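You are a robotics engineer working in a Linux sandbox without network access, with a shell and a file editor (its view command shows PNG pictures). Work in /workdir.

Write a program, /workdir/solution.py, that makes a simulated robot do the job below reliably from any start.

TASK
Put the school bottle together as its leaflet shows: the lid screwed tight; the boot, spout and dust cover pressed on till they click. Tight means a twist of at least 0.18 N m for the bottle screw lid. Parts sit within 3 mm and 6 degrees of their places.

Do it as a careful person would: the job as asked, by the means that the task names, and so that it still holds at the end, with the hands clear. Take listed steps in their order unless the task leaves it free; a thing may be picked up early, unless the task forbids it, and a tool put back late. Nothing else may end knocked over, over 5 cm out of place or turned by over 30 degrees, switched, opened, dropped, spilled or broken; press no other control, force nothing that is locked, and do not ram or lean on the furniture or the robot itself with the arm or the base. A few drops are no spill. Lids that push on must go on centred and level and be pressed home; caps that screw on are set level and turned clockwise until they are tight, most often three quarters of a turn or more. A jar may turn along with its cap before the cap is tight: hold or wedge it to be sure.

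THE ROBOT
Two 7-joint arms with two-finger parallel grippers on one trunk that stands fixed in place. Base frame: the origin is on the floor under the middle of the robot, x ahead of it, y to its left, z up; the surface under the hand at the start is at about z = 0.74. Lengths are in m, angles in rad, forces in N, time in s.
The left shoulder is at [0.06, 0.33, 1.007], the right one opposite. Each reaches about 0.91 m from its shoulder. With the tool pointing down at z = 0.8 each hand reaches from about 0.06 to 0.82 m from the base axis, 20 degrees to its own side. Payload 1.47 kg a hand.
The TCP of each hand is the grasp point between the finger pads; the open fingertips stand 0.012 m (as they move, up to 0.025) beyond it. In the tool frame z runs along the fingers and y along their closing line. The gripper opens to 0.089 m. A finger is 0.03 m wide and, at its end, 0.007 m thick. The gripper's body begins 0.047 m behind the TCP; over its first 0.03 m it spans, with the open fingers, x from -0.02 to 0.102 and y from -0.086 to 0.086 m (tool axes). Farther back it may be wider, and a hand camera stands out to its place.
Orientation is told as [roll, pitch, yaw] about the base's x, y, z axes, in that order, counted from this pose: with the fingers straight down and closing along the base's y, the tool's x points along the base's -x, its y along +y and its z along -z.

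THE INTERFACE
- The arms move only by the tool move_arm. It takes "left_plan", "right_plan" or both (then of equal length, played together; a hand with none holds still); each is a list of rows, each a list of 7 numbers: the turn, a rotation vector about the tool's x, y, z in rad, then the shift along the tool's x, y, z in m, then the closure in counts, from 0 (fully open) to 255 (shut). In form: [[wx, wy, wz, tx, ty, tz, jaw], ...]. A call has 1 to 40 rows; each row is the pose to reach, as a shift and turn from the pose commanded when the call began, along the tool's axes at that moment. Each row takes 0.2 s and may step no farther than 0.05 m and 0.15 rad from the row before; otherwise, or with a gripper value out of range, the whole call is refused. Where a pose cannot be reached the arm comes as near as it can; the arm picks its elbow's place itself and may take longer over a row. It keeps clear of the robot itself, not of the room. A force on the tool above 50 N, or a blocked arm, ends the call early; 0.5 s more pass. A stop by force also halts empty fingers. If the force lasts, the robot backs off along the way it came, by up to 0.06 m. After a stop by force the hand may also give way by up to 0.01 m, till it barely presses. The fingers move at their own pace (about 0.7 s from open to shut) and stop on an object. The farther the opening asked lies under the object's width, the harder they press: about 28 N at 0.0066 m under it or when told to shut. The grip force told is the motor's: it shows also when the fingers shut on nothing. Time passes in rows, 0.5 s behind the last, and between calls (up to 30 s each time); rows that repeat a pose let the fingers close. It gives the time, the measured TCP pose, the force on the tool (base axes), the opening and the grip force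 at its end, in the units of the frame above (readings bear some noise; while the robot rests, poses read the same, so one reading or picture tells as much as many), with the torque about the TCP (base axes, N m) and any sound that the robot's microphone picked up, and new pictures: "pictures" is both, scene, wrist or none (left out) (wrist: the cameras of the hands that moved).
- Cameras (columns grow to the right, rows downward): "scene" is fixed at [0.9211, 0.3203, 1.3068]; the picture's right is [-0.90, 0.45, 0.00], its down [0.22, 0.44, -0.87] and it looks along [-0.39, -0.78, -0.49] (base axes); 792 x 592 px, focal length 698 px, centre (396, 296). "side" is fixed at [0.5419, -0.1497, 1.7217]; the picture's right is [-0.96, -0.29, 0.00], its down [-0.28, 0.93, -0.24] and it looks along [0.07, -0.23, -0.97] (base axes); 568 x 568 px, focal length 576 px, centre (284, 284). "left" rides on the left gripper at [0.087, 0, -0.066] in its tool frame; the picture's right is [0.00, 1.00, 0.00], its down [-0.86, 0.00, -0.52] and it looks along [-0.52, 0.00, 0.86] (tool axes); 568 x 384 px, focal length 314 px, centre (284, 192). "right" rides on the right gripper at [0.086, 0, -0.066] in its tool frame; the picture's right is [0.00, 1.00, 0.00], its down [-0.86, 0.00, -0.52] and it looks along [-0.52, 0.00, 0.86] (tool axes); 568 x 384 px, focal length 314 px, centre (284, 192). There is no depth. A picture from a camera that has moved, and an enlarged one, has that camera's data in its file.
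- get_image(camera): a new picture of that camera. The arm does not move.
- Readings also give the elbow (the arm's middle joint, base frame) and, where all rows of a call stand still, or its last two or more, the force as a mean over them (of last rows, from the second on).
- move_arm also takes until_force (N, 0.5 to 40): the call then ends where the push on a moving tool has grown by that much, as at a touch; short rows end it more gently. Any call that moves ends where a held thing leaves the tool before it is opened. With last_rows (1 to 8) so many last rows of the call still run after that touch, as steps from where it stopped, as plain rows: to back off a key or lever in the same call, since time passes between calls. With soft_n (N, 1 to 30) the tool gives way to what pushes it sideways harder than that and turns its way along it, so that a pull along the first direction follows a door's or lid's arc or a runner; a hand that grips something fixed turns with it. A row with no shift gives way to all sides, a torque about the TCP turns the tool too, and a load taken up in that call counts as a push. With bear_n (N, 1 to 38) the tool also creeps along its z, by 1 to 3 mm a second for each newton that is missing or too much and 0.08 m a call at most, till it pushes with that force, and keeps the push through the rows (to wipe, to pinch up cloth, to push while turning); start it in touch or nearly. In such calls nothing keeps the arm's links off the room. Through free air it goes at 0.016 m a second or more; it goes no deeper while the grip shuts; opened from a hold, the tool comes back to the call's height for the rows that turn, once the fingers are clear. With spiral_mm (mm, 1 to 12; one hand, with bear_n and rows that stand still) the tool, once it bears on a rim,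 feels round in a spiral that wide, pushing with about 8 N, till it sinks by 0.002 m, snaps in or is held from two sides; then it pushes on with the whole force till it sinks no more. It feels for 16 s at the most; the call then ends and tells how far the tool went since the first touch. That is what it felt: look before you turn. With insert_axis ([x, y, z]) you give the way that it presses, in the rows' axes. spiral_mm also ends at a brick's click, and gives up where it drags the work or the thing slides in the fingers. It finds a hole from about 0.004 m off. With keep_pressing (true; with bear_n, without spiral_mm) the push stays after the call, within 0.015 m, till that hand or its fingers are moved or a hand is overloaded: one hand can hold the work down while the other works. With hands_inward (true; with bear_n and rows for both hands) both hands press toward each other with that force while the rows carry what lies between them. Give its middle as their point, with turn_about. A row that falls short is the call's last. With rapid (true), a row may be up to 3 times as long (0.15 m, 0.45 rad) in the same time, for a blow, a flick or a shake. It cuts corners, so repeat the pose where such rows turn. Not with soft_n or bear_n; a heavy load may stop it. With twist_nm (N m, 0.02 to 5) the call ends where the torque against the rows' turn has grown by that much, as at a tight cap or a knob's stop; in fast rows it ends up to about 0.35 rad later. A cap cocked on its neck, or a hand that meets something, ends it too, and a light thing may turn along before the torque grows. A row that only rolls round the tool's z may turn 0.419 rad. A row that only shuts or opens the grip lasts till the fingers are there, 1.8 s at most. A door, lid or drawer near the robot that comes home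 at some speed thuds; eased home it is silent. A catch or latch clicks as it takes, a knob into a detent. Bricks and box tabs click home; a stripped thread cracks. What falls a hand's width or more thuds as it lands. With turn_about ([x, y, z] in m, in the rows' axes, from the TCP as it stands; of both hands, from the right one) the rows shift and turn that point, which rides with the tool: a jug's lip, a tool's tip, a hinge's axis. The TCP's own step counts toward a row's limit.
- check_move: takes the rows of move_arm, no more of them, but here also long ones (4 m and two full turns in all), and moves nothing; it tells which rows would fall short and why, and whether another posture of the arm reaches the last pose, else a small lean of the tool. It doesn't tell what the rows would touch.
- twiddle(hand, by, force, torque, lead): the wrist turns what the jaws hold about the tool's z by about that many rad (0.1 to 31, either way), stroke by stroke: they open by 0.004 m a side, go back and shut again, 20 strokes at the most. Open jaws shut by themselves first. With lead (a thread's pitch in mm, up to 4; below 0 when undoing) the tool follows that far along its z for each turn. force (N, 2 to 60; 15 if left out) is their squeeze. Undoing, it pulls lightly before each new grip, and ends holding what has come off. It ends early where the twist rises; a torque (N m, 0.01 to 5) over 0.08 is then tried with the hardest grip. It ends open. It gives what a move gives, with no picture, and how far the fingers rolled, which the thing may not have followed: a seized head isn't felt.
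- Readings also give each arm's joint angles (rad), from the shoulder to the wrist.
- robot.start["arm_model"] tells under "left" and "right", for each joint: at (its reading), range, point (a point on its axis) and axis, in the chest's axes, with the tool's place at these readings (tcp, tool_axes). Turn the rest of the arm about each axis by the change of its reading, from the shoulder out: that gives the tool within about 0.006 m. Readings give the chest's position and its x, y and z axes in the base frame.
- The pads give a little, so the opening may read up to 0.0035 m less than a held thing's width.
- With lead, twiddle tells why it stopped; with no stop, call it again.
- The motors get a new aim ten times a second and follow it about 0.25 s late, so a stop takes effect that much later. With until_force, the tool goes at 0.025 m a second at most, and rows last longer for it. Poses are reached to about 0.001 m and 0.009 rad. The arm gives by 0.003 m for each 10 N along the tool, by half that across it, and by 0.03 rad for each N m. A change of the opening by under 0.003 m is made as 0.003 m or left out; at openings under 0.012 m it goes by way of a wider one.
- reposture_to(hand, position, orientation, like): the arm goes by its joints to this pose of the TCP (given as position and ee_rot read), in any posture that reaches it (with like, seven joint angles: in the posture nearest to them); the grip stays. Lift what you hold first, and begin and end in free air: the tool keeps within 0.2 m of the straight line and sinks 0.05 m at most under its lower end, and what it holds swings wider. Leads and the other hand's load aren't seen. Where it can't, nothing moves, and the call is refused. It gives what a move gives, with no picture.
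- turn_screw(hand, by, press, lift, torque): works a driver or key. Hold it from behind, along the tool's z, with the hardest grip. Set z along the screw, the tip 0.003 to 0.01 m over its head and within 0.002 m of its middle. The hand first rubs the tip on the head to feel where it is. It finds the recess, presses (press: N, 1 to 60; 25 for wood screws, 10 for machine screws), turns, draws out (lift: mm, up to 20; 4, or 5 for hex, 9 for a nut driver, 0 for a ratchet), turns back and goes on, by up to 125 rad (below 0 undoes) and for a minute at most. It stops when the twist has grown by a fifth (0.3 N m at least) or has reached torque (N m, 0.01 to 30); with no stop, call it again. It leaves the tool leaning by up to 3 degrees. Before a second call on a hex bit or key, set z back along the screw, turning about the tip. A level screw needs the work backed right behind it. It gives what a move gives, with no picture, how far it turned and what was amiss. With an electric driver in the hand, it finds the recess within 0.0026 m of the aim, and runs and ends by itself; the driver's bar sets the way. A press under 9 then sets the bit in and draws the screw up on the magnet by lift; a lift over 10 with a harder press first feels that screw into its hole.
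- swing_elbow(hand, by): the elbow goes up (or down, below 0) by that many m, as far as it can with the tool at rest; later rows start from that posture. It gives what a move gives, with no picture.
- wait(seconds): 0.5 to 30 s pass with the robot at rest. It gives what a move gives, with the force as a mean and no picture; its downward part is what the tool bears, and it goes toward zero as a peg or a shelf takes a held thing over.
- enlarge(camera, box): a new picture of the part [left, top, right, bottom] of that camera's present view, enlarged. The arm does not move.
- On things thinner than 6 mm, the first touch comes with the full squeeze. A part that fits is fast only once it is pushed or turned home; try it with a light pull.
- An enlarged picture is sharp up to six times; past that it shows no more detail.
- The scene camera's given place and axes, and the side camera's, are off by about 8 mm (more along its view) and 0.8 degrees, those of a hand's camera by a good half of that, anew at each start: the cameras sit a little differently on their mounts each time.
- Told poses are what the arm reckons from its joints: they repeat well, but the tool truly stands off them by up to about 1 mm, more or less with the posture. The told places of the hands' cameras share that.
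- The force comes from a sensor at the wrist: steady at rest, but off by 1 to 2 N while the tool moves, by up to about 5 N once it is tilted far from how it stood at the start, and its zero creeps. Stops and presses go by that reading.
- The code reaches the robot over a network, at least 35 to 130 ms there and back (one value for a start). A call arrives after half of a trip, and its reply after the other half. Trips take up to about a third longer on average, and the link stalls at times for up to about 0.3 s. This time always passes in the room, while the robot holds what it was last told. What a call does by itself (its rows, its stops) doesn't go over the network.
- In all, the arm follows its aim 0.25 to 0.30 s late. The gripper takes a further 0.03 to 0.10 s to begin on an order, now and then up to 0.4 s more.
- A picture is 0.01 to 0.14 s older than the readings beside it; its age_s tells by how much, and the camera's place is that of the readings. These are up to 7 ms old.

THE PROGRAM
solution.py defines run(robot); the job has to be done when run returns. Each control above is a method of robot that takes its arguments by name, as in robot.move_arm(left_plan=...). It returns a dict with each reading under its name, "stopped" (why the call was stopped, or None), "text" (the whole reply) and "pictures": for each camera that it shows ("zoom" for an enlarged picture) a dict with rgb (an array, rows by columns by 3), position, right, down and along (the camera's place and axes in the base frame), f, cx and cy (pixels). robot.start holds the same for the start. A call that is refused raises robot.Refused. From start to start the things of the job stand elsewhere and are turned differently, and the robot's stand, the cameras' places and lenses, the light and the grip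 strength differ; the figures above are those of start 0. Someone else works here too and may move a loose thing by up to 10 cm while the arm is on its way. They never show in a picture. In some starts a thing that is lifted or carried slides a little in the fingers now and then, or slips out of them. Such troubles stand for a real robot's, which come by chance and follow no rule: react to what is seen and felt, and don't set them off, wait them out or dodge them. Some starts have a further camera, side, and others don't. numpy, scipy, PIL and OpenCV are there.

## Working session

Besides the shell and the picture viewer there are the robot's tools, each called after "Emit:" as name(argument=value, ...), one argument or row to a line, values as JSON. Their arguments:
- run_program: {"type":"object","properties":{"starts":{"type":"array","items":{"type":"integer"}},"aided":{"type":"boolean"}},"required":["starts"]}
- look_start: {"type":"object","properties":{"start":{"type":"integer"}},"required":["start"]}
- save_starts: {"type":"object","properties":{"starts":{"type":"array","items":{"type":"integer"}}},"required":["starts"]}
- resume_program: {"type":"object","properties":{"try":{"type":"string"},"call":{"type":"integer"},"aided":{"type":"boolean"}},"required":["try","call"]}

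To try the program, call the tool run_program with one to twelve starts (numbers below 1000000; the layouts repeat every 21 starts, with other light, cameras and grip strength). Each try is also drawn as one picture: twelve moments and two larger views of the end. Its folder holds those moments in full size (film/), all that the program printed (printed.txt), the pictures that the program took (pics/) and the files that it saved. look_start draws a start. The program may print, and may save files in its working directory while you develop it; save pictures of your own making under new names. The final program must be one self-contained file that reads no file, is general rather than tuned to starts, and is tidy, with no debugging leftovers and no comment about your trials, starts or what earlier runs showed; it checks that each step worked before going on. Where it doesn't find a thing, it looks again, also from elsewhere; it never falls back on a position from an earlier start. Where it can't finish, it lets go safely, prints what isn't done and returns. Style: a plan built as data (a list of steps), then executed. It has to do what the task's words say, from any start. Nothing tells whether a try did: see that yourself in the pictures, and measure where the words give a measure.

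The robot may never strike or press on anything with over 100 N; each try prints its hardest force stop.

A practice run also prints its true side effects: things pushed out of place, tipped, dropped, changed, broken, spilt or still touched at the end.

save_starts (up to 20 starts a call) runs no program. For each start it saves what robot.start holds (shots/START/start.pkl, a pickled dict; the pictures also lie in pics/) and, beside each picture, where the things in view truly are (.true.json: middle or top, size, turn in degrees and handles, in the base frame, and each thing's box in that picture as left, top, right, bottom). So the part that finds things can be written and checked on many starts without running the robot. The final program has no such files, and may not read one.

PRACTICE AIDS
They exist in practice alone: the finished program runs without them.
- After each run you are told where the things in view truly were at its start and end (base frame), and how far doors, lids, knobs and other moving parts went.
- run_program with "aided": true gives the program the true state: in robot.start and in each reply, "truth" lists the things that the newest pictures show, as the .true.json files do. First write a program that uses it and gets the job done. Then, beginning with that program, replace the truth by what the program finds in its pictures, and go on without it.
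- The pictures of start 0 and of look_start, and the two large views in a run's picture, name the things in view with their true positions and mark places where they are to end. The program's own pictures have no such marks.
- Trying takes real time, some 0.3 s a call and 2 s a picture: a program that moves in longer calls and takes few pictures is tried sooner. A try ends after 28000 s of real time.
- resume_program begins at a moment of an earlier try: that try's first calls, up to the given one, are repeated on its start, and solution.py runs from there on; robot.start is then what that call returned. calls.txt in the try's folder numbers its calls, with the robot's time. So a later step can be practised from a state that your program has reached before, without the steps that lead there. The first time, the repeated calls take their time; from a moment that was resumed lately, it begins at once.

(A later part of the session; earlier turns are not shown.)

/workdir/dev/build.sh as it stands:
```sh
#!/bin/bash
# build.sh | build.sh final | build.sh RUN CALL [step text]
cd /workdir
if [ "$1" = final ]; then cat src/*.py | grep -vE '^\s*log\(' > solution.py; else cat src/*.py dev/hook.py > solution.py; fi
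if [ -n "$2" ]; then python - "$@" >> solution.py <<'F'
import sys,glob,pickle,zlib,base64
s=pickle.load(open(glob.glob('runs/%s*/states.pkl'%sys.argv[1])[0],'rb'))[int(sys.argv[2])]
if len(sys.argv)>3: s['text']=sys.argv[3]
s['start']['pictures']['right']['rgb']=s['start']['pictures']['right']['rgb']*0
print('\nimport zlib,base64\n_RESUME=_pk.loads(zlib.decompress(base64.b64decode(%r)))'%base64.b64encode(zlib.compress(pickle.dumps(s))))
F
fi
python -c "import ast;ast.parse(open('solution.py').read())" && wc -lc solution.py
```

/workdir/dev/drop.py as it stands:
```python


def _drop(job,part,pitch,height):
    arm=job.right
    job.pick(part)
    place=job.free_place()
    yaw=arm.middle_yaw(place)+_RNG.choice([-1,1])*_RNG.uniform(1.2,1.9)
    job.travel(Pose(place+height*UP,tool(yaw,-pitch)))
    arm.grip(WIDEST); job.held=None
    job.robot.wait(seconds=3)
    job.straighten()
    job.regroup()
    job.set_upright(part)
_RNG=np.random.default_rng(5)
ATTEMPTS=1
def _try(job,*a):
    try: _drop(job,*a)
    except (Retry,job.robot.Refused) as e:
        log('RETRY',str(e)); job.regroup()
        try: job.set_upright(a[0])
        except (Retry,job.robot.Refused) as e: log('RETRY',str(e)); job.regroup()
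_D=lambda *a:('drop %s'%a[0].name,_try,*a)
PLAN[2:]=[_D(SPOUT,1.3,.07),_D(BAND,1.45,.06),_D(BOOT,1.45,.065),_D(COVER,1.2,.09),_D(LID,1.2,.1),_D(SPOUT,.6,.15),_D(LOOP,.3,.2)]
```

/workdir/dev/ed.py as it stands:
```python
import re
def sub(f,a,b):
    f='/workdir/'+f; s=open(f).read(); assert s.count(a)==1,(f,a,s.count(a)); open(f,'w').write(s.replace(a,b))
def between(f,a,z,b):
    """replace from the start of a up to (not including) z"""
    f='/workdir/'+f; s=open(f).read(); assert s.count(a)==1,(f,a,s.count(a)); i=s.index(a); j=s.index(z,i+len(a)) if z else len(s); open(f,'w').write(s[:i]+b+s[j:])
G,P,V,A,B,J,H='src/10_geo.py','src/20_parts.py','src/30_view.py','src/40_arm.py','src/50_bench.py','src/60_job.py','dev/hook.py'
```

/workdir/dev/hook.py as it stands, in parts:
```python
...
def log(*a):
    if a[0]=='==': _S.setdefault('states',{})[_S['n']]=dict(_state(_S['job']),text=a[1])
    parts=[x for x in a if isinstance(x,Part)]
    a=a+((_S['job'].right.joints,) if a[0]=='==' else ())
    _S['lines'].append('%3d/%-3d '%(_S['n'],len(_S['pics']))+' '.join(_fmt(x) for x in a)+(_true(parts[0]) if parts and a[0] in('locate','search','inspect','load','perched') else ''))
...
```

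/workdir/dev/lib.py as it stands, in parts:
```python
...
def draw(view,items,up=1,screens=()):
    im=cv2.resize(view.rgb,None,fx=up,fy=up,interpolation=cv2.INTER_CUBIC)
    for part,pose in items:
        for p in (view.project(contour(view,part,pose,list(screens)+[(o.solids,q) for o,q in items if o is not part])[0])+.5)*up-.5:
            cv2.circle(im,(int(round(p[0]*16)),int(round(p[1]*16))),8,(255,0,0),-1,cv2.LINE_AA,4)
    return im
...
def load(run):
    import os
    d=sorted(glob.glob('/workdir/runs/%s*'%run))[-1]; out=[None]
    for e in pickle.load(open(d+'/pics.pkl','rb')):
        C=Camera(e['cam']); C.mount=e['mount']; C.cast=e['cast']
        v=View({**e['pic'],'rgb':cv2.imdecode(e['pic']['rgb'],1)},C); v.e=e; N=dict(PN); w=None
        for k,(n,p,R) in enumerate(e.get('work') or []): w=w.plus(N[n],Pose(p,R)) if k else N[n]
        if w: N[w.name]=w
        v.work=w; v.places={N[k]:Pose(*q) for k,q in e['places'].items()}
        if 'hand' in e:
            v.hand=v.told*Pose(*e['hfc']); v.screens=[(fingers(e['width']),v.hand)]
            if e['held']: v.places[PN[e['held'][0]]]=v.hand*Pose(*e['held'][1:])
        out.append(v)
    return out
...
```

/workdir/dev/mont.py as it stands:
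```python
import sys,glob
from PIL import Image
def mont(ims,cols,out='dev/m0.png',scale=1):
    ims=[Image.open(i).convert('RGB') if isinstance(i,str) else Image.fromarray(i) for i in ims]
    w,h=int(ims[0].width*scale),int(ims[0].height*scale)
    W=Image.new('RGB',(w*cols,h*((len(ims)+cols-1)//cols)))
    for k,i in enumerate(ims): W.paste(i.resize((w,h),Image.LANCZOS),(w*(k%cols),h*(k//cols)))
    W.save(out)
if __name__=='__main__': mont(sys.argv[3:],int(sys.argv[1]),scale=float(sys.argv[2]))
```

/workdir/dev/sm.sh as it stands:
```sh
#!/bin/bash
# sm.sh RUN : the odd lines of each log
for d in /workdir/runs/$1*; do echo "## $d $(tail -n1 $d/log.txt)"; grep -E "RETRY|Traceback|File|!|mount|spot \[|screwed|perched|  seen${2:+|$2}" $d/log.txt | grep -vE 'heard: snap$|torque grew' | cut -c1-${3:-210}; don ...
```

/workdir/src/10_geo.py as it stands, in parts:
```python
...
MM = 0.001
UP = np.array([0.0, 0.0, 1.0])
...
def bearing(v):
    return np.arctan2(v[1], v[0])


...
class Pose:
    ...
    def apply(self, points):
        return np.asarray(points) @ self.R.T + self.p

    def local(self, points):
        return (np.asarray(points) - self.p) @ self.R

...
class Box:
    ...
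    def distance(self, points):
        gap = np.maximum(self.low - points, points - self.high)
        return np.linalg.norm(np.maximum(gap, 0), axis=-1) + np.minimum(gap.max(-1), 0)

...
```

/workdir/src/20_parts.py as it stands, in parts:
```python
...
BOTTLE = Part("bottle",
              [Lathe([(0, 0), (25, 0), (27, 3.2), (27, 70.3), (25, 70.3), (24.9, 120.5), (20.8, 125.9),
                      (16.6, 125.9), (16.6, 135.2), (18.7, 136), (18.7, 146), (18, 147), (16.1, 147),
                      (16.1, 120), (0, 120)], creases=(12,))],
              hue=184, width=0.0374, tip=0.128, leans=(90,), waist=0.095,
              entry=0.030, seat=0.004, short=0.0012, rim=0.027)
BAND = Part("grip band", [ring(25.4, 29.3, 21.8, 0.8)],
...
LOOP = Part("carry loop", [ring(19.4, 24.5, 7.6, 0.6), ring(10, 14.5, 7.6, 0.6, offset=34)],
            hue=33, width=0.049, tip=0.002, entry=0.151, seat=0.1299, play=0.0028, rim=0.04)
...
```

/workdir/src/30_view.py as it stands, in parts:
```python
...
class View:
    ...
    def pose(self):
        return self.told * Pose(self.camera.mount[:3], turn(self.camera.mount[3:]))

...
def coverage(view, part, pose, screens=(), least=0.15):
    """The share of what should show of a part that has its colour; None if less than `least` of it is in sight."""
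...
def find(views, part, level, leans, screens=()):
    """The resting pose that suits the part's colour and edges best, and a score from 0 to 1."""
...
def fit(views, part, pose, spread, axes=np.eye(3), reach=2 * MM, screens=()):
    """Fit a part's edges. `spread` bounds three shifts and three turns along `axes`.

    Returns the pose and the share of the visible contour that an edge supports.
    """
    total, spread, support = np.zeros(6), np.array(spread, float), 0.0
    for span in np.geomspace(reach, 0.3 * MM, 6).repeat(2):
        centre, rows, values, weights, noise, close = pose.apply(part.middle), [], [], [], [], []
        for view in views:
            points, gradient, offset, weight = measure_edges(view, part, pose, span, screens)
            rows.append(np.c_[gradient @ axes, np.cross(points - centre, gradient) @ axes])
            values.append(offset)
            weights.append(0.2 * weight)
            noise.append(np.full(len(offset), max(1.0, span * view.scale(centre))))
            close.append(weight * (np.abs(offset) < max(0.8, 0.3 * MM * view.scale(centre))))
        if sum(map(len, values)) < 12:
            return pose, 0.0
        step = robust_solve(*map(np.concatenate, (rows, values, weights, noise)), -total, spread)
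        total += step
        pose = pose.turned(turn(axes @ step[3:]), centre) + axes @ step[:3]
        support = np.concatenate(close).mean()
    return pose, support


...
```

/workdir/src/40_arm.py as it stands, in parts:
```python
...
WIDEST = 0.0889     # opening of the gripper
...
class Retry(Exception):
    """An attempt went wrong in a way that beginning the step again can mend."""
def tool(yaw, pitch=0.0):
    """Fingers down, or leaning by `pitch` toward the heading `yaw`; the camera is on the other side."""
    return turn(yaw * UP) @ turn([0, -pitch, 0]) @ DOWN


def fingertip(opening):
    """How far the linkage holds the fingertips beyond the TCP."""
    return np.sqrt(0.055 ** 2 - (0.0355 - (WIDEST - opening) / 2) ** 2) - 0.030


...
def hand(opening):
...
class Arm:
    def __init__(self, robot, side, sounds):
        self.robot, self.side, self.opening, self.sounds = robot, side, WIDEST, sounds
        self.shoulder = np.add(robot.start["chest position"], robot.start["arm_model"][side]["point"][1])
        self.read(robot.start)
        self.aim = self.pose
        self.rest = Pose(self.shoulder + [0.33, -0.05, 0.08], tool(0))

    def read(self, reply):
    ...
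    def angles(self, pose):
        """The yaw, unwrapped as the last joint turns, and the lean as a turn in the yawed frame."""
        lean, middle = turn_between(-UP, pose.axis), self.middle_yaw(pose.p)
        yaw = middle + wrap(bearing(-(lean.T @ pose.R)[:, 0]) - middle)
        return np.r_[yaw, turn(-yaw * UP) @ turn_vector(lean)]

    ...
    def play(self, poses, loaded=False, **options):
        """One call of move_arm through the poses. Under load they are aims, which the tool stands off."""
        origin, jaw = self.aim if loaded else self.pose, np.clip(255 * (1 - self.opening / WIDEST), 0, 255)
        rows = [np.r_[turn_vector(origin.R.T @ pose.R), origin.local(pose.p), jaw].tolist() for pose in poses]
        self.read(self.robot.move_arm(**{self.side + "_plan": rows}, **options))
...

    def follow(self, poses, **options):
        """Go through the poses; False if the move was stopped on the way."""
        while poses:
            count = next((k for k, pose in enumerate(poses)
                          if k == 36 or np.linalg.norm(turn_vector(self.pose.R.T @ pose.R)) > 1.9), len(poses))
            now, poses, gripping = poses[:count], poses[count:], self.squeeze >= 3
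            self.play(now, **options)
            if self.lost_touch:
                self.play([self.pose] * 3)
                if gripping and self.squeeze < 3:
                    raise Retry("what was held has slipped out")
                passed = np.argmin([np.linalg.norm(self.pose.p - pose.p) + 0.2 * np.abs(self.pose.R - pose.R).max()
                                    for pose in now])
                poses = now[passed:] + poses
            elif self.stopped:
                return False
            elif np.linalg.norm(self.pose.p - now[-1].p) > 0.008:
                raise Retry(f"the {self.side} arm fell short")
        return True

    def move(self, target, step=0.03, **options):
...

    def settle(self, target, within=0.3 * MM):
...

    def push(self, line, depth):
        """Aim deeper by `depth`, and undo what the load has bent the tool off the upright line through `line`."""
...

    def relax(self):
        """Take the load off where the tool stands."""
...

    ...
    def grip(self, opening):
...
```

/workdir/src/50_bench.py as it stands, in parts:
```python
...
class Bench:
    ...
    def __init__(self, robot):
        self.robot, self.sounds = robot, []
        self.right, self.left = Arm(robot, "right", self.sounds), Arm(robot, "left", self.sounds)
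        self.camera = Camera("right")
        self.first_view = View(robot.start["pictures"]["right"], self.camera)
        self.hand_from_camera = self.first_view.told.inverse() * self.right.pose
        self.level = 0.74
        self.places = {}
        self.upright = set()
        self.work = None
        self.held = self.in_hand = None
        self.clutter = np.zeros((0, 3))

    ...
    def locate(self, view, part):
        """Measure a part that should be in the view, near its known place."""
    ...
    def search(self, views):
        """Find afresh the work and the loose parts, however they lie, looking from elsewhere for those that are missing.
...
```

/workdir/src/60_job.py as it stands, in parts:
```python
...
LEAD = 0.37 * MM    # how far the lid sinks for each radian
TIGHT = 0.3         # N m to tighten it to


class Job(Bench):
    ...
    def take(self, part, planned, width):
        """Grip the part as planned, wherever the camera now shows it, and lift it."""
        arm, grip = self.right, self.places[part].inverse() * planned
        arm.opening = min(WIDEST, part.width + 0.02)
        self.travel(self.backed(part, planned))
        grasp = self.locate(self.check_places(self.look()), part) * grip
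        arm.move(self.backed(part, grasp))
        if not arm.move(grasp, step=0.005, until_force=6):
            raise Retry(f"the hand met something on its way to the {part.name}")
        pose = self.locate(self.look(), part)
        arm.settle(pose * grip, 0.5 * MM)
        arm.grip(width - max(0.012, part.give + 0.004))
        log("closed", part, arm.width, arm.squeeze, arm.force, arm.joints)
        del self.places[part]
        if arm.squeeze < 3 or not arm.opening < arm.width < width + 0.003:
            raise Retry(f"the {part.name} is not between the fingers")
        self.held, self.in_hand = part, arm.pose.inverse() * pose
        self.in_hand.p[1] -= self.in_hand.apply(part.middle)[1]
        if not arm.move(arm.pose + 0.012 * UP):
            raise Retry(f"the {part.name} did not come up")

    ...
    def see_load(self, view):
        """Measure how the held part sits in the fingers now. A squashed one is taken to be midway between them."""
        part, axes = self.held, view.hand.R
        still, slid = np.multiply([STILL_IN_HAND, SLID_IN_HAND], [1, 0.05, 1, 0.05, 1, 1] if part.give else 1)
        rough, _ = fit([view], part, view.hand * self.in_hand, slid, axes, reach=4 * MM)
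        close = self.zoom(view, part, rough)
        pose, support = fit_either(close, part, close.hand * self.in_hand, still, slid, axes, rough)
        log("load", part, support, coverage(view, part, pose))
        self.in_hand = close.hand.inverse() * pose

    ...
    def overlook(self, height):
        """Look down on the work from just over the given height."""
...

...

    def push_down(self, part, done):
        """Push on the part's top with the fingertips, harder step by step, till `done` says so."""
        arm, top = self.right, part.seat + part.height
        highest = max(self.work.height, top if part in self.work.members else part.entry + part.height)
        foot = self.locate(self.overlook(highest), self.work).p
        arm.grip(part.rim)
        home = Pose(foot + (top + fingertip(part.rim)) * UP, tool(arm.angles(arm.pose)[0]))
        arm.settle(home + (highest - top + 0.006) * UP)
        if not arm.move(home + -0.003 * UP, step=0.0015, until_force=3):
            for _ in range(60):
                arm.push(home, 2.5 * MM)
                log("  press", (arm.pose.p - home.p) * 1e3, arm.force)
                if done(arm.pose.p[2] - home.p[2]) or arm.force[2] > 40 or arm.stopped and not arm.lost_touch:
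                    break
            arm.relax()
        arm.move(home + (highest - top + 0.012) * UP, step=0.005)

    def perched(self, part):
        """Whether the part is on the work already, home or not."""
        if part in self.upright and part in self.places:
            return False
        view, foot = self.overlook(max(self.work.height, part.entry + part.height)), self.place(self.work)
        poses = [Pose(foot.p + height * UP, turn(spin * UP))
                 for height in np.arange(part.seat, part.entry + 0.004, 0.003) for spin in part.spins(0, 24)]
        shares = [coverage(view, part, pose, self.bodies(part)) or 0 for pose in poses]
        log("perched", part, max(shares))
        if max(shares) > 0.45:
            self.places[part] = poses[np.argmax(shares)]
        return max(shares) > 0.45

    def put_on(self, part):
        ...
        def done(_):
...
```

```bash
cd /workdir; sed -n '/== set the bottle in/,/search assem/p' runs/041_start164/log.txt | cut -c1-200; dev/sm.sh 041 | grep -vE "mount|spot \[|heard: snap \[|screwed 12" | grep -vE "stopped in row . \(right hand\): the held" | cut -c1-160
```

```text
 54/14  == set the bottle in the boot [-1.03 -0.21 0.80 2.72 0.27 0.58 -2.30]
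 54/14  grasp bottle 2.40 [0.00 -0.15 0.00] 0.17
 60/16  locate bottle [748.8 -154.7 739.5] 0.92 0.91
 65/18  locate bottle [748.9 -154.6 739.5] 0.90 0.82
 69/18  closed bottle 0.0372 28.30 [0.20 0.40 0.50] [-0.08 0.99 0.76 0.97 -0.76 1.30 -2.09]
 76/20    either [0.25 0.56 0.00] [-0.14 0.00 0.02] 0.97 [0.30 0.59 0.30] [-0.15 0.16 0.02] 0.97
 76/20  load bottle 0.97 0.91
 77/21  locate boot [378.9 -420.5 739.5] 0.96 0.98
 82/21  lowered bottle [-0.24 -0.20 1.33] [0.10 0.30 -0.10] 0.0372
 85/22  there boot 0.69
 92/24    either [-0.01 0.04 -0.00] [-0.00 0.00 -0.00] 0.89 [-0.32 0.00 -0.23] [0.03 0.20 -0.00] 0.89
 92/24  inspect bottle [378.1 -420.9 739.5] 0.93 off [-0.02 0.03 -0.00] 0.0023 0.89 0.92
 92/24  == press the bottle into the boot [-0.91 -0.51 0.59 2.56 0.32 1.04 -2.68]
 96/26  locate assembled bottle [378.2 -421.0 739.5] 0.88 0.94
102/26    press [-0.08 -0.06 2.05] [0.1 -0.3 4.2]
103/26    press [0.82 -0.36 1.85] [-0.6 0.4 9.4]
104/26    press [1.32 -0.16 1.75] [-1.0 0.5 13.2]
105/26    press [0.02 -0.46 1.35] [-0.5 -0.4 14.2]
106/26    press [0.72 -0.06 0.65] [-2.5 -1.0 20.2]
107/26    press [0.52 -0.56 -0.55] [-0.3 -1.6 19.0]
108/26     ! stopped in row 4 (right hand): the held thing left the tool; the commanded pose is now the measured one [-0.91 -0.49 0.60 2.61 0.33 0.98 -2.68]
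108/26    press [-1.7 0.3 -7.2] [-0.50 -0.10 2.60]
109/26    press [0.7 -0.4 -8.3] [-1.3 0.2 4.8]
110/26    press [0.6 -0.5 -9.3] [-1.6 0.1 7.2]
111/26    press [-0.7 -0.1 -12.1] [-0.8 0.1 7.4]
112/26    press [0.2 0.0 -13.1] [-2.2 -0.7 10.4]
113/26    press [1.0 -0.8 -13.8] [-2.5 -0.1 13.0]
114/26    press [0.1 -0.3 -14.9] [-2.5 -0.9 16.2]
115/26    press [0.5 0.2 -16.9] [-3.0 -1.0 16.9]
116/26    press [0.1 -0.5 -18.2] [-3.4 -0.6 18.6]
117/26    press [0.1 0.2 -19.9] [-3.6 -0.9 20.9]
118/26    press [0.4 -0.4 -21.1] [-4.0 -0.6 23.4]
119/26    press [0.3 -0.2 -23.4] [-3.9 -0.7 22.5]
120/26    press [0.1 0.1 -25.9] [-4.0 -0.9 23.5]
121/26    press [1.1 0.0 -26.3] [-4.1 -1.0 26.7]
122/26    press [0.4 0.0 -26.7] [-4.9 -1.0 30.2]
123/26    press [0.5 0.0 -27.8] [-5.3 -0.3 33.6]
124/26    press [0.9 -0.4 -29.0] [-6.1 0.0 35.9]
125/26    press [1.1 0.0 -30.7] [-5.3 -0.2 35.5]
126/26    press [-0.3 0.0 -35.2] [-2.5 -0.7 32.1]
127/26    press [-0.1 0.0 -37.8] [-1.4 0.5 31.9]
128/26    press [1.2 0.2 -38.0] [-3.4 1.0 37.8]
129/26    press [1.1 0.3 -38.2] [-4.0 1.6 41.5]
131/26  RETRY the bottle did not click home
148/30  search assembled bottle [1033.9 -560.3 739.5] 0.19
## /workdir/runs/041_start108 cpu 152
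122/29    seen grip band 0.0000
122/29  RETRY the grip band is not where it was
141/34  perched grip band 0.0037
## /workdir/runs/041_start113 cpu 191
 25/5     seen boot 0.0199
 25/5   RETRY the boot is not where it was
228/60  perched carry loop 0.14
228/60  RETRY the carry loop has come off
266/69  perched carry loop 0.13
## /workdir/runs/041_start120 cpu 148
 24/5     seen dust cover 0.0000
 24/5   RETRY the dust cover is not where it was
438/94  perched dust cover 0.0352
## /workdir/runs/041_start134 cpu 108
## /workdir/runs/041_start150 cpu 196
199/49    seen fruit basket 0.0082
199/49  RETRY the fruit basket is not where it was
201/49     ! right hand out of reach, approached as far as the arm can: row 5 (row 5: the arm is stretched; short by 0.01 m and 0.0 rad) [-2.95 -1.12 2.35 0.34 
202/49     ! right hand out of reach, approached as far as the arm can: row 1 (row 1: the arm is stretched; short by 0.022 m and 0.0 rad) [-2.92 -1.07 2.39 0.42
220/54  perched fruit basket 0.0494
288/74  RETRY what was held has slipped out
306/79  perched lid 0
477/113    ! heard: pop [-0.79 0.68 1.30 1.69 -0.68 1.31 0.24]
## /workdir/runs/041_start161 cpu 143
161/39    seen carry loop 0.0765
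161/39  RETRY the carry loop is not where it was
179/44  perched carry loop 0.16
## /workdir/runs/041_start164 cpu 209
131/26  RETRY the bottle did not click home
163/34  RETRY the assembled bottle has not been found
195/42  RETRY the assembled bottle has not been found
222/50  RETRY the assembled bottle has not been found
253/58  RETRY the assembled bottle has not been found
## /workdir/runs/041_start170 cpu 107
## /workdir/runs/041_start172 cpu 175
137/32  RETRY what was held has slipped out
175/41  perched grip band 0.0000
## /workdir/runs/041_start185 cpu 107
## /workdir/runs/041_start19 cpu 164
 23/5     seen boot 0.0000
 23/5   RETRY the boot is not where it was
457/101 RETRY the hand met something on its way to the dust cover
## /workdir/runs/041_start195 cpu 115
236/59  perched fruit basket 0.78
```

View /workdir/runs/041_start164/film.png

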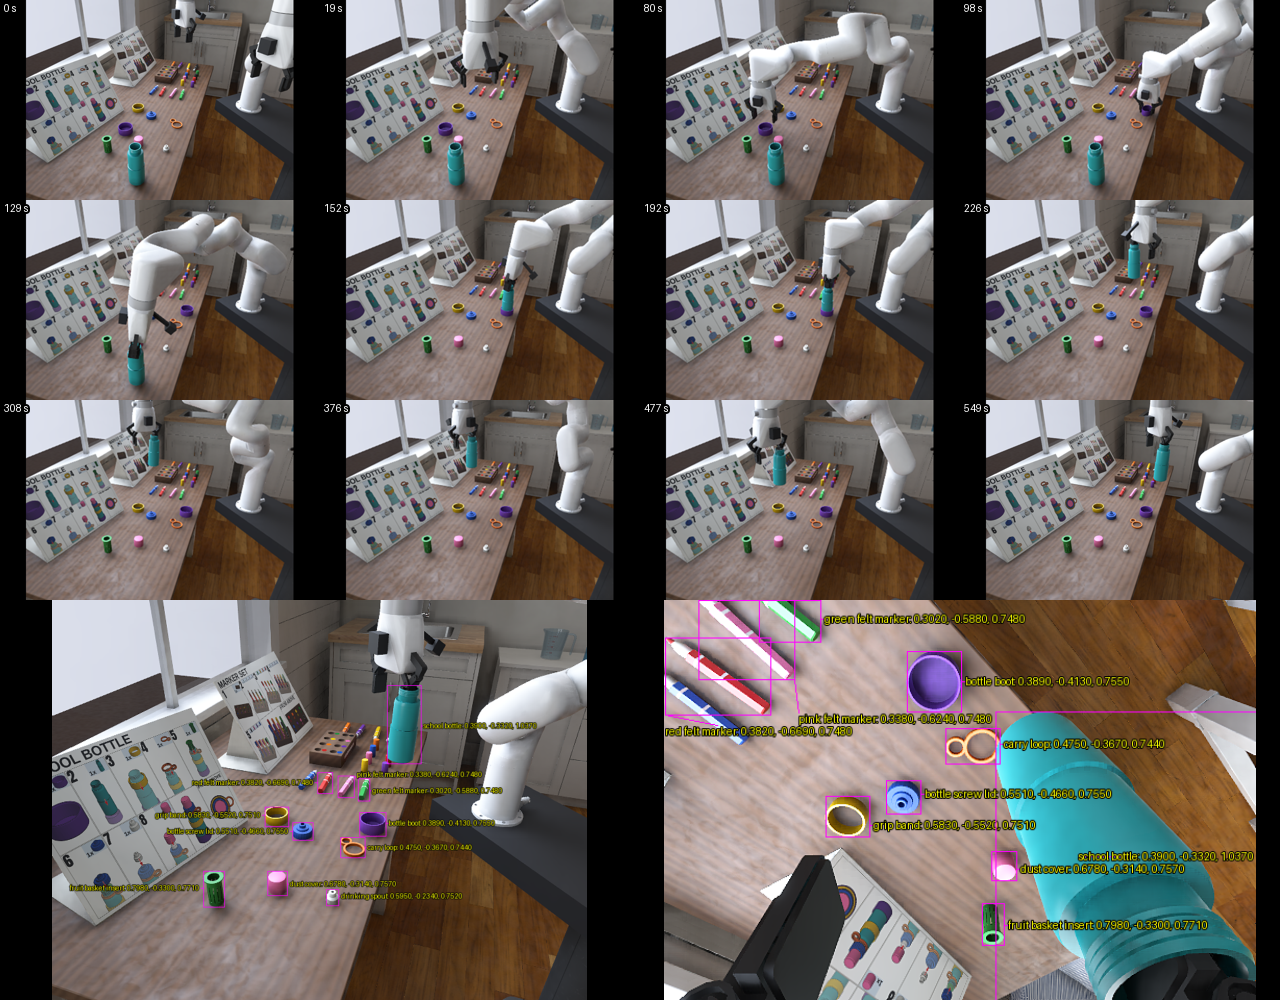

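```bash
cd /workdir; cat > dev/t5.py <<'F'
import glob,re,sys
for f in sorted(sum((glob.glob('runs/%s*/log.txt'%r) for r in sys.argv[2:]),[])):
    s=open(f).read(); i=s.find('== press the '+sys.argv[1])
    if i<0: continue
    out=[]
    for l in s[i:].split('\n')[1:]:
        if '==' in l or 'RETRY' in l: break
        if 'heard' in l: out.append('*'+re.search(r'heard: ([a-z, ]+)',l).group(1).strip()+'*')
        m=re.search(r' press \[(.*?)\] \[(.*?)\]',l)
        if m: out.append('%.1f/%.0f'%(float(m[1].split()[2]),float(m[2].split()[2])))
    print(f[5:-8].replace('start',''),*out[:16])
F
python dev/t5.py bottle 032 033 041; sed -n '/== press the dust/,$p' runs/041_start150/log.txt | cut -c1-150; sed -n '/== press the spout/,/== set/p' runs/041_start150/log.txt | cut -c1-150
```

```text
032_10 2.0/4 1.8/9 1.7/13 *snap* 0.6/17 0.4/23 0.3/27
032_40 2.2/4 2.0/10 1.9/14 1.9/18 *snap* 0.8/22 0.9/28 0.8/32
032_5 2.4/4 2.3/8 2.2/11 2.1/16 2.0/19 1.4/21 1.2/24 *snap* 0.4/30 0.4/34 0.4/37
032_7 1.8/4 1.7/8 1.7/10 1.5/14 1.4/17 1.3/20 *snap* 0.5/22 0.4/25 0.9/30
032_8 1.9/5 1.8/8 1.6/12 1.4/17 1.4/20 *snap* -0.6/22 0.5/26 0.3/31
032_9 0.8/4 0.6/10 0.4/13 0.3/17 *snap* -0.9/19 -1.0/25 -0.7/28
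033_11 2.0/4 1.7/9 1.5/13 1.2/16 0.9/20 *snap* 0.3/25 0.4/31 0.2/35
033_12 1.9/3 2.0/8 1.9/10 1.9/14 1.8/17 1.6/20 *snap* 1.1/23 0.9/28 0.8/31
033_13 1.8/4 1.4/9 1.3/13 1.2/16 *snap* 0.5/20 0.4/23 0.4/29
033_14 1.8/3 1.6/7 1.8/10 1.6/14 1.6/17 0.2/19 2.1/4
033_15 1.9/3 1.8/8 1.7/10 1.5/14 *snap* 0.5/16 0.4/20 0.3/24
033_16 2.0/6 1.9/9 1.6/13 1.5/18 1.4/21 0.6/22 0.8/28 *snap* 0.3/33 0.2/39 -0.0/43
033_17 1.9/4 1.6/10 1.6/14 *snap* 0.3/20 0.7/23 0.5/29
033_18 2.0/4 1.8/10 1.8/14 1.4/19 1.1/22 0.8/27 *snap* -0.1/32 -0.1/36 -0.2/40
041_108 2.2/5 2.2/8 2.0/11 1.9/16 1.9/18 1.8/23 *snap* 0.8/27 0.8/28 0.7/32
041_113 1.9/4 1.8/9 1.6/12 1.6/17 1.4/20 *snap* 0.6/21 0.8/26 0.3/30
041_120 1.8/4 1.8/7 1.7/10 1.5/13 *snap* 0.8/16 0.1/17 0.6/22
041_134 1.9/4 1.8/9 1.6/12 1.2/16 *snap* 0.3/19 0.2/22 0.2/27
041_150 1.9/4 1.8/8 1.6/11 1.6/14 1.4/18 1.4/22 *snap* 0.6/25 0.6/28 0.5/33
041_161 2.0/4 1.9/8 1.9/10 1.9/14 1.6/17 1.6/20 *snap* 0.9/23 0.8/27 0.8/31
041_164 2.0/4 1.9/9 1.8/13 1.4/14 0.7/20 -0.6/19 -7.2/3 -8.3/5 -9.3/7 -12.1/7 -13.1/10 -13.8/13 -14.9/16 -16.9/17 -18.2/19 -19.9/21
041_170 2.2/3 2.1/7 2.0/11 1.7/15 1.6/18 1.5/21 *snap* 1.2/25 0.7/30 0.7/33
041_172 2.0/3 1.9/6 1.9/9 1.8/14 1.8/15 0.9/21 1.1/22 *snap* 0.8/25 0.7/29 0.7/33
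041_185 1.9/4 1.8/10 1.7/14 1.3/20 *snap* 0.4/22 0.6/26 0.2/31
041_19 1.8/6 1.7/9 1.6/12 *snap* 0.5/16 0.4/20 0.6/26
041_195 2.0/4 1.8/10 1.2/14 0.3/16 *snap* 0.5/23 0.5/28 0.5/34
526/125 == press the dust cover home [-0.74 0.58 1.22 1.66 -0.57 1.30 0.39]
529/127 locate assembled bottle [599.7 -213.9 739.4] 0.82 0.83
535/127   press [-0.13 -0.13 1.83] [-0.7 -0.7 4.1]
536/127   press [1.27 0.57 1.63] [-1.6 -0.9 8.9]
537/127   press [0.37 0.17 1.33] [-1.5 -1.2 11.9]
538/127   press [0.07 0.07 1.23] [-1.6 -1.7 16.5]
539/127   press [0.47 0.27 1.13] [-2.7 -2.0 20.0]
540/127   press [0.77 0.57 1.23] [-3.4 -2.3 22.9]
541/127    ! heard: snap [-0.74 0.59 1.20 1.70 -0.57 1.26 0.39]
541/127   press [-0.03 -0.23 0.03] [-2.3 -2.5 25.9]
542/127   press [0.07 -0.13 0.03] [-3.2 -2.9 29.2]
543/127   press [0.47 0.47 0.13] [-4.5 -4.1 34.3]
550/129   either [0.20 0.05 0.00] [-0.00 0.00 0.00] 0.78 [0.49 0.07 0.81] [-0.08 0.34 0.00] 0.80
550/129 inspect dust cover [600.9 -213.2 739.4] 0.79 off [0.19 0.07 0.00] 0.0074 0.78 0.70
550/129 == take the hands clear [-0.73 0.58 1.21 1.67 -0.56 1.30 0.38]
555/129 untwisted [-1.02 -0.64 0.61 2.14 0.35 1.55 2.62]
cpu 196
463/111 == press the spout home [-0.78 0.68 1.32 1.67 -0.67 1.34 0.23]
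466/113 locate assembled bottle [598.7 -213.9 739.4] 0.77 0.89
472/113   press [0.01 -0.13 1.90] [0.0 0.1 3.4]
473/113   press [0.31 0.07 1.80] [-0.6 -0.1 8.2]
474/113   press [0.71 0.77 1.70] [-2.0 -1.0 11.8]
475/113    ! heard: snap [-0.79 0.68 1.30 1.70 -0.68 1.30 0.24]
475/113   press [0.01 0.67 0.60] [-1.1 0.2 14.3]
476/113   press [0.11 0.57 0.60] [-1.7 0.5 17.3]
477/113    ! heard: pop [-0.79 0.68 1.30 1.69 -0.68 1.31 0.24]
477/113   press [0.31 0.37 0.40] [-1.9 0.2 22.1]
478/113    ! heard: snap [-0.79 0.68 1.30 1.69 -0.67 1.30 0.24]
478/113   press [0.31 0.37 0.40] [-3.2 -0.3 25.6]
479/113   press [0.41 0.67 0.30] [-2.7 -1.2 28.6]
480/113   press [0.41 0.67 0.30] [-3.2 -1.1 33.2]
481/113   press [0.51 0.37 0.40] [-2.7 -0.5 36.1]
482/113   press [0.51 0.27 0.40] [-3.3 -0.1 40.7]
489/115   either [0.43 0.08 0.00] [0.00 0.00 -0.00] 1.00 [0.81 0.26 1.02] [-0.33 1.64 0.00] 1.00
489/115 inspect spout [599.6 -213.9 739.4] 0.87 off [0.43 0.08 0.00] 0.0037 1.00 0.84
489/115 == set the dust cover over the spout [-0.79 0.66 1.31 1.68 -0.66 1.32 0.23]
```

```bash
cd /workdir; sed -n '/== lay the carry/,/== hang/p' runs/041_start113/log.txt | cut -c1-170; sed -n '/== set the dust/,/== press the dust/p' runs/041_start19/log.txt | cut -c1-170
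```

```text
187/49  == lay the carry loop round the neck [-1.16 0.83 1.54 1.89 -0.86 1.34 -1.85]
187/49  grasp carry loop 1.16 [0.00 0.00 0.00] 0.0128
193/51  locate carry loop [438.1 -371.8 739.5] 0.73 0.84
198/53  locate carry loop [438.2 -371.9 739.5] 0.72 0.86
199/53  closed carry loop 0.0480 27.90 [-0.50 0.00 0.40] [-1.47 0.56 1.27 2.51 -0.93 0.69 -0.52]
201/53     ! stopped in row 1 (right hand): the held thing left the tool; the commanded pose is now the measured one [-1.57 0.54 1.39 2.51 -0.86 0.72 -0.56]
208/55    either [0.37 1.13 0.00] [-0.09 0.41 -0.00] 0.0942 [7.4 2.5 -8.3] [-1.7 -14.4 0.0] 0.19
208/55  load carry loop 0.0942 0.0015
209/56  locate assembled bottle [570.3 -309.8 739.5] 0.78 0.87
214/56  lowered carry loop [-0.4 -0.0 17.7] [-0.40 0.10 -0.80] 0.0372
215/56    pushed [0.1 0.3 16.5] [0.00 -0.10 1.50]
218/57  there assembled bottle 0.77
225/59    either [0.71 2.67 -0.00] [0.00 0.00 -0.00] 0.11 [-0.0 -0.6 -11.4] [5.2 -5.9 0.0] 0.63
225/59  inspect carry loop [573.6 -310.2 739.5] 0.87 off [-0.2 -0.5 -11.4] 7.88 0.63 0
228/60  perched carry loop 0.14
228/60  RETRY the carry loop has come off
232/60  untwisted [-1.03 -0.65 0.61 2.14 0.36 1.55 2.62]
245/64  search assembled bottle [573.6 -310.4 739.5] 0.71
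245/64  search carry loop [437.4 -372.9 739.5] 0.70
245/64  search fruit basket [777.7 -404.3 739.5] 0.75
245/64  search lid [667.7 -460.9 739.5] 0.78
245/64  search dust cover [710.3 -324.9 739.5] 0.76
245/64  search spout [780.5 -288.4 739.5] 0.68
245/64  spot [0.57 -0.31 0.74] 0.17
245/64  grasp assembled bottle 1.20 [0.00 0.00 0.00] 0.0000
250/66  locate assembled bottle [573.8 -310.1 739.5] 0.82 0.88
255/68  locate assembled bottle [573.8 -310.2 739.5] 0.83 0.77
257/68  closed assembled bottle 0.0492 27.80 [-0.60 -0.10 0.50] [-1.11 0.86 1.43 1.94 -0.93 1.23 -0.84]
261/68  stand [0.05 0.02 -0.20] 0.0492 [-1.13 0.86 1.44 1.95 -0.93 1.23 -0.81]
266/69  perched carry loop 0.13
266/69  grasp carry loop 1.20 [0.00 0.00 0.00] 0.0023
272/71  locate carry loop [437.4 -371.6 739.5] 0.71 0.85
277/73  locate carry loop [437.5 -371.7 739.5] 0.68 0.85
279/73  closed carry loop 0.0480 28.10 [-0.40 0.10 0.10] [-1.56 0.81 1.38 2.48 -1.16 0.90 -0.42]
286/75    either [-1.42 0.40 0.00] [-0.39 0.06 0.00] 0.55 [-2.3 -0.0 5.3] [1.4 -3.8 -0.0] 0.44
286/75  load carry loop 0.55 0.62
287/76  locate assembled bottle [569.9 -309.5 739.5] 0.78 0.87
292/76  lowered carry loop [-0.28 -0.23 -0.10] [-0.50 -0.10 0.60] 0.0472
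295/77  there assembled bottle 0.83
302/79    either [0.75 1.34 -0.00] [0.00 0.00 -0.00] 0.54 [0.50 1.02 -0.43] [-0.64 0.33 -0.00] 0.55
302/79  inspect carry loop [570.1 -309.5 739.5] 0.87 off [1.43 0.56 -0.00] 0.0005 0.54 0.30
302/79  == hang the fruit basket in the mouth [-1.15 0.67 1.44 1.91 -0.71 1.22 -0.41]
449/99  == set the dust cover over the spout [-1.89 -0.31 1.94 1.90 0.32 1.15 -0.66]
449/99  grasp dust cover -1.60 [0.00 0.00 0.00] 0.10
455/101 locate dust cover [508.3 -321.5 739.7] 0.78 0.84
457/101 RETRY the hand met something on its way to the dust cover
462/101 untwisted [-0.93 -0.61 0.56 2.15 0.31 1.53 2.66]
476/105 search assembled bottle [559.6 -250.6 739.7] 0.59
476/105 search dust cover [508.1 -321.9 739.7] 0.74
476/105 grasp dust cover 1.80 [-0.00 0.20 0.00] 0.29
481/107 locate dust cover [508.6 -321.6 739.7] 0.66 0.91
486/109 locate dust cover [508.5 -321.5 739.7] 0.72 0.86
489/109 closed dust cover 0.0345 23.30 [0.10 0.50 0.50] [-1.32 1.02 1.34 2.19 -0.99 1.02 -1.22]
496/111   either [0.73 0.54 0.00] [-1.68 0.20 -0.34] 0.50 [-0.91 0.06 1.04] [-0.14 -0.81 -0.02] 0.60
496/111 load dust cover 0.50 0.73
497/112 locate assembled bottle [560.7 -250.4 739.7] 0.53 0.55
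502/112 lowered dust cover [0.32 -0.04 1.93] [-0.30 0.50 0.30] 0.0372
505/113 there assembled bottle 0.59
512/115   either [0.22 -0.39 -0.00] [-0.00 -0.00 0.00] 0.77 [0.27 -0.44 -0.06] [-0.04 -0.14 0.00] 0.77
512/115 inspect dust cover [560.2 -250.8 739.7] 0.59 off [0.24 -0.37 -0.00] 0.0050 0.77 0.62
512/115 == press the dust cover home [-1.07 0.73 1.57 1.84 -0.75 1.38 -1.18]
```

```bash
cd /workdir; cat > dev/t1.py <<'F'
from lib import *
V=load('041_start19'); v=V[100]; w=v.work; P=v.places[w]
print('loop spin',np.degrees(bearing((P*w.members[LOOP]).R[:,0])), 'hand',v.hand.p, v.e['width'])
cloud=P.apply(w.cloud)
for dz in (0,.01,.02,.03,.04,.05):
    h=v.hand+-dz*UP; loc=h.local(cloud); d=[b.distance(loc) for b in hand(v.e['width'])]
    k=np.argmin([x.min() for x in d]); print(dz,k,d[k].min()*1e3,loc[d[k].argmin()]*1e3)
mont([draw(V[k],list(V[k].places.items())) for k in (100,)]+[cv2.resize(cv2.imread(f)[...,::-1],None,fx=1,fy=1) for f in sorted(glob.glob('runs/041_start19/film/*'))[9:11]],3)
print(sorted(glob.glob('runs/041_start19/film/*')))
F
python dev/t1.py; sed -n 456,459p runs/041_start19/calls.txt | cut -c1-300
```

```text
loop spin -32.423685525352234 hand [ 0.41 -0.42  0.97] 0.0341
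0 2 25.75977129837413 [17.54  7.93 48.44]
0.01 2 16.822362283550078 [17.52  7.91 38.44]
0.02 2 9.957175234735267 [14.29  8.72 29.85]
0.03 2 7.4522306322576455 [16.97 13.42 30.83]
0.04 2 3.768218539572184 [16.95 13.4  24.37]
0.05 2 1.2472842612832566 [13.39 15.8  22.44]
['runs/041_start19/film/00_0s.png', 'runs/041_start19/film/01_51s.png', 'runs/041_start19/film/02_86s.png', 'runs/041_start19/film/03_136s.png', 'runs/041_start19/film/04_176s.png', 'runs/041_start19/film/05_221s.png', 'runs/041_start19/film/06_290s.png', 'runs/041_start19/film/07_361s.png', 'runs/041_start19/film/08_447s.png', 'runs/041_start19/film/09_565s.png', 'runs/041_start19/film/10_738s.png', 'runs/041_start19/film/11_891s.png']
456 755.8 s move_arm
457 758.2 s move_arm
458 759.2 s move_arm
459 760.0 s move_arm
```

View /workdir/dev/m0.png

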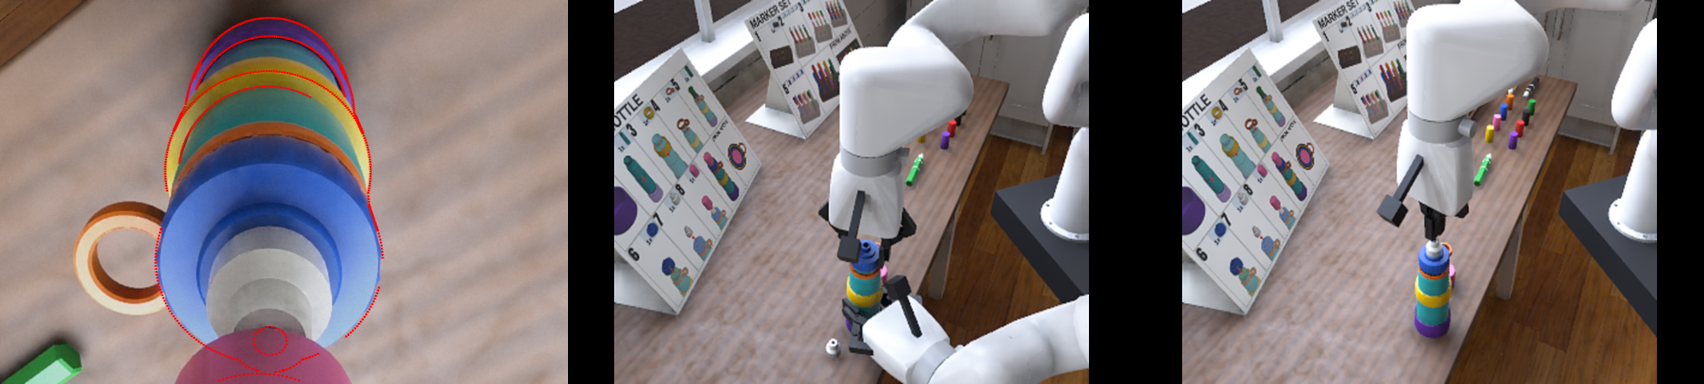

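```bash
cd /workdir; sed -i "s#d=sorted(glob.glob('/workdir/runs/%s\*'%run))\[-1\]#d=sorted(glob.glob('/workdir/runs/%s*'%run))[0]#" dev/lib.py; cat > dev/t1.py <<'F'
from lib import *
V=load('041_start19')
print([int(np.degrees(bearing((v.places[v.work]*v.work.members[LOOP]).R[:,0]))) for v in V[1:101:2] if v.work and LOOP in v.work.members and v.work in v.places])
F
python dev/t1.py
```

```text
[-140, -140, -140, -126, -126, -123, -123, -123, -115, -115, -89, -77, -67, -52, -52, -52, -65, -65, -41, -27]
```

```bash
cd /workdir/dev; cat > e.py <<'F'
from ed import *
import re
sub(V,'''    total, spread, support = np.zeros(6), np.array(spread, float), 0.0
''','''    total, spread, support = np.zeros(6), np.array(spread, float), 0.0
    if len(part.members) > 1:
        spread[5] = 1e-5    # the firm solids of an assembly are round, so they cannot tell its turn
''')
sub(A,'''        self.robot, self.side, self.opening, self.sounds = robot, side, WIDEST, sounds
''','''        self.robot, self.side, self.sounds = robot, side, sounds
        self.opening, self.held = WIDEST, None
''')
between(A,'            now, poses, gripping =','                passed = np.argmin','''            now, poses = poses[:count], poses[count:]
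            self.play(now, **options)
            lost_touch = self.lost_touch
            if lost_touch:
                self.play([self.pose] * 3)
            if self.held and self.squeeze < 3:
                raise Retry(f"the {self.held.name} has slipped out of the fingers")
            if lost_touch:
''')
for f in (B,J):
    s=open('/workdir/'+f).read()
    s=s.replace('self.held = self.in_hand = None','self.in_hand = None').replace('self.held','self.right.held')
    open('/workdir/'+f,'w').write(s)
s=open('/workdir/'+J).read()
s=s.replace('''arm, part = self.right, self.right.held''','''arm, part = self.right, self.right.held''').replace('        self.right.held, self.in_hand = part, arm','        arm.held, self.in_hand = part, arm').replace('            self.right.held = None\n','            arm.held = None\n').replace('        self.right.held = None\n','        arm.held = None\n')
open('/workdir/'+J,'w').write(s)
s=open('/workdir/'+H).read().replace('j.held','j.right.held'); open('/workdir/'+H,'w').write(s)
s=open('/workdir/dev/drop.py').read().replace('job.held','arm.held'); open('/workdir/dev/drop.py','w').write(s)
sub(J,'''        log("load", part, support, coverage(view, part, pose))
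''','''        share = coverage(view, part, pose) or 0
        log("load", part, support, share)
        if support < 0.2 or share < 0.15:
            raise Retry(f"the {part.name} is not in the fingers as it was taken")
''')
sub(P,'entry=0.030, seat=0.004, short=0.0012, rim=0.027)','entry=0.030, seat=0.004, short=0.0012)')
sub(J,'''TIGHT = 0.3         # N m to tighten it to
''','''TIGHT = 0.3         # N m to tighten it to
SHOULDER = 0.1259   # height of the bottle's shoulder over its foot
''')
between(J,'    def push_down(self, part, done):','    def perched','''    def push_down(self, part, done):
        """Push on the part's top with the fingertips, harder step by step, till `done` says so.

        The bottle's rim is too thin for that, so it is held by the neck and pushed on the shoulder.
        """
        arm, by_neck = self.right, part is BOTTLE
        ledge, opening = (SHOULDER, part.width) if by_neck else (part.height, part.rim)
        highest = max(self.work.height, 0 if part in self.work.members else part.entry + part.height)
        foot = self.locate(self.overlook(highest), self.work).p
        home = Pose(foot + (part.seat + ledge + fingertip(opening)) * UP, tool(arm.angles(arm.pose)[0]))
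        over = home + (highest - part.seat - ledge + 0.006) * UP
        arm.grip(opening + 0.012 * by_neck)
        arm.settle(over)
        if by_neck:
            if not arm.move(home + 0.004 * UP, step=0.004, until_force=6):
                raise Retry("the hand met something on its way to the neck")
            arm.grip(opening - 0.012)
        if not arm.move(home + -0.003 * UP, step=0.0015, until_force=3):
            for _ in range(60):
                arm.push(home, 2.5 * MM)
                log("  press", (arm.pose.p - home.p) * 1e3, arm.force, arm.width)
                short = arm.pose.p[2] - home.p[2]
                if done(short) or arm.force[2] > 40 or short < -0.004 or arm.stopped and not arm.lost_touch:
                    break
            arm.relax()
        if by_neck:
            arm.grip(opening + 0.012)
        arm.move(over + 0.006 * UP, step=0.005)

''')
F
python e.py; cd ..; grep -n "right.held" src/*.py; dev/build.sh 041_start164 92
```

```text
src/50_bench.py:27:        if self.right.held and self.right.held not in but:
src/50_bench.py:28:            bodies.append((self.right.held.solids, self.right.pose * self.in_hand))
src/50_bench.py:181:                for solid in self.right.held.solids if self.right.held and load else ():
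src/60_job.py:220:        part, axes = self.right.held, view.hand.R
src/60_job.py:232:        arm, part = self.right, self.right.held
src/60_job.py:260:            seen = view.sees(points, [(fingers(self.right.width), pose), (self.right.held.solids, pose * self.in_hand)])
src/60_job.py:267:        arm, part, options = self.right, self.right.held, []
src/60_job.py:291:        part, pose = self.right.held, Pose(place, self.plan_put(place, 0.02))
src/60_job.py:326:        arm, part = self.right, self.right.held
src/60_job.py:548:        arm, part = self.right, self.right.held
  1686 292538 solution.py
```

```bash
cd /workdir; echo 'PLAN[6:]=[]' >> solution.py
```

```text
(no output)
```

Emit:
resume_program(
  try="041_start164",
  call=92,
  aided=true,
)

```text
start 164: the program ran to its end; ended at 191 s after 27 calls; force stops 0; side effects: none; picture: runs/042_start164/film.png
truly, at the start (base frame, m): bottle boot middle [0.698, -0.413, 0.755], turned -135.0 degrees; grip band middle [0.583, -0.552, 0.751], turned -54.0 degrees; carry loop middle [0.475, -0.367, 0.744], turned -89.0 degrees; fruit basket insert middle [0.798, -0.33, 0.771], turned -29.0 degrees; school bottle middle [0.749, -0.155, 0.813], turned -124.0 degrees; bottle screw lid middle [0.551, -0.466, 0.755], turned -171.0 degrees; drinking spout middle [0.595, -0.234, 0.752], turned -104.0 degrees; dust cover middle [0.678, -0.314, 0.757], turned -122.0 degrees; green felt marker middle [0.302, -0.588, 0.748], turned -41.0 degrees; pink felt marker middle [0.338, -0.624, 0.748], turned -48.0 degrees; red felt marker middle [0.382, -0.669, 0.748], turned -43.0 degrees; blue felt marker middle [0.419, -0.705, 0.748], turned -49.0 degrees; purple marker cap middle [0.194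, -0.648, 0.759], turned -45.0 degrees; yellow marker cap middle [0.238, -0.692, 0.759], turned -45.0 degrees; red marker cap middle [0.154, -0.687, 0.759], turned -45.0 degrees; pink marker cap middle [0.198, -0.731, 0.759], turned -45.0 degrees
truly, at the end (base frame, m): bottle boot middle [0.379, -0.421, 0.755], turned -146.0 degrees; grip band middle [0.583, -0.552, 0.751], turned -54.0 degrees; carry loop middle [0.475, -0.367, 0.744], turned -89.0 degrees; fruit basket insert middle [0.798, -0.33, 0.771], turned -29.0 degrees; school bottle middle [0.379, -0.421, 0.818], turned -154.0 degrees; bottle screw lid middle [0.551, -0.466, 0.755], turned -171.0 degrees; drinking spout middle [0.595, -0.234, 0.752], turned -104.0 degrees; dust cover middle [0.678, -0.314, 0.757], turned -122.0 degrees; green felt marker middle [0.302, -0.588, 0.748], turned -41.0 degrees; pink felt marker middle [0.338, -0.624, 0.748], turned -48.0 degrees; red felt marker middle [0.382, -0.669, 0.748], turned -43.0 degrees; blue felt marker middle [0.419, -0.705, 0.748], turned -49.0 degrees; purple marker cap middle [0.194, -0.648, 0.759], turned -45.0 degrees; yellow marker cap middle [0.238, -0.692, 0.759], turned -45.0 degrees; red marker cap middle [0.154, -0.687, 0.759], turned -45.0 degrees; pink marker cap middle [0.198, -0.731, 0.759], turned -45.0 degrees
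done
```

```bash
cd /workdir; cut -c1-200 runs/042_start164/log.txt
```

```text
  1/0   == press the bottle into the boot [-0.91 -0.51 0.59 2.56 0.32 1.04 -2.68]
  4/2   locate assembled bottle [378.2 -421.1 739.5] 0.89 0.94 T[379 -421 745] tilt 0
 11/2     press [-0.1 -0.6 4.2] [-0.1 0.6 3.8] 0.0372
 12/2     press [0.6 -0.3 4.1] [-0.6 0.2 9.4] 0.0372
 13/2     press [1.0 -0.3 3.9] [-1.0 0.3 13.1] 0.0372
 14/2     press [1.0 0.1 3.7] [-0.4 -0.6 18.6] 0.0372
 15/2     press [1.3 -0.4 3.5] [-0.2 0.1 21.5] 0.0372
 16/2     press [0.35 0.25 1.23] [1.0 0.3 21.7] 0.0372
 17/2     press [0.55 0.05 1.13] [-0.1 0.2 25.3] 0.0372
 18/2      ! heard: snap [-0.92 -0.45 0.63 2.62 0.33 0.92 -2.68]
 18/2     press [0.95 -0.55 0.03] [-1.6 0.7 29.5] 0.0372
 19/2     press [0.55 -0.45 0.03] [1.1 1.4 32.0] 0.0372
 20/2     press [0.85 -0.25 0.03] [-2.0 0.3 38.5] 0.0372
 27/4     either [0.07 -0.04 -0.00] [-0.00 0.00 0.00] 0.92 [-0.31 0.07 -0.09] [0.05 0.20 -0.00] 0.92
 27/4   inspect bottle [378.2 -420.8 739.5] 0.92 off [0.07 -0.03 -0.00] 0.0052 0.92 0.91 T[379 -421 744] tilt 0
cpu 3
```

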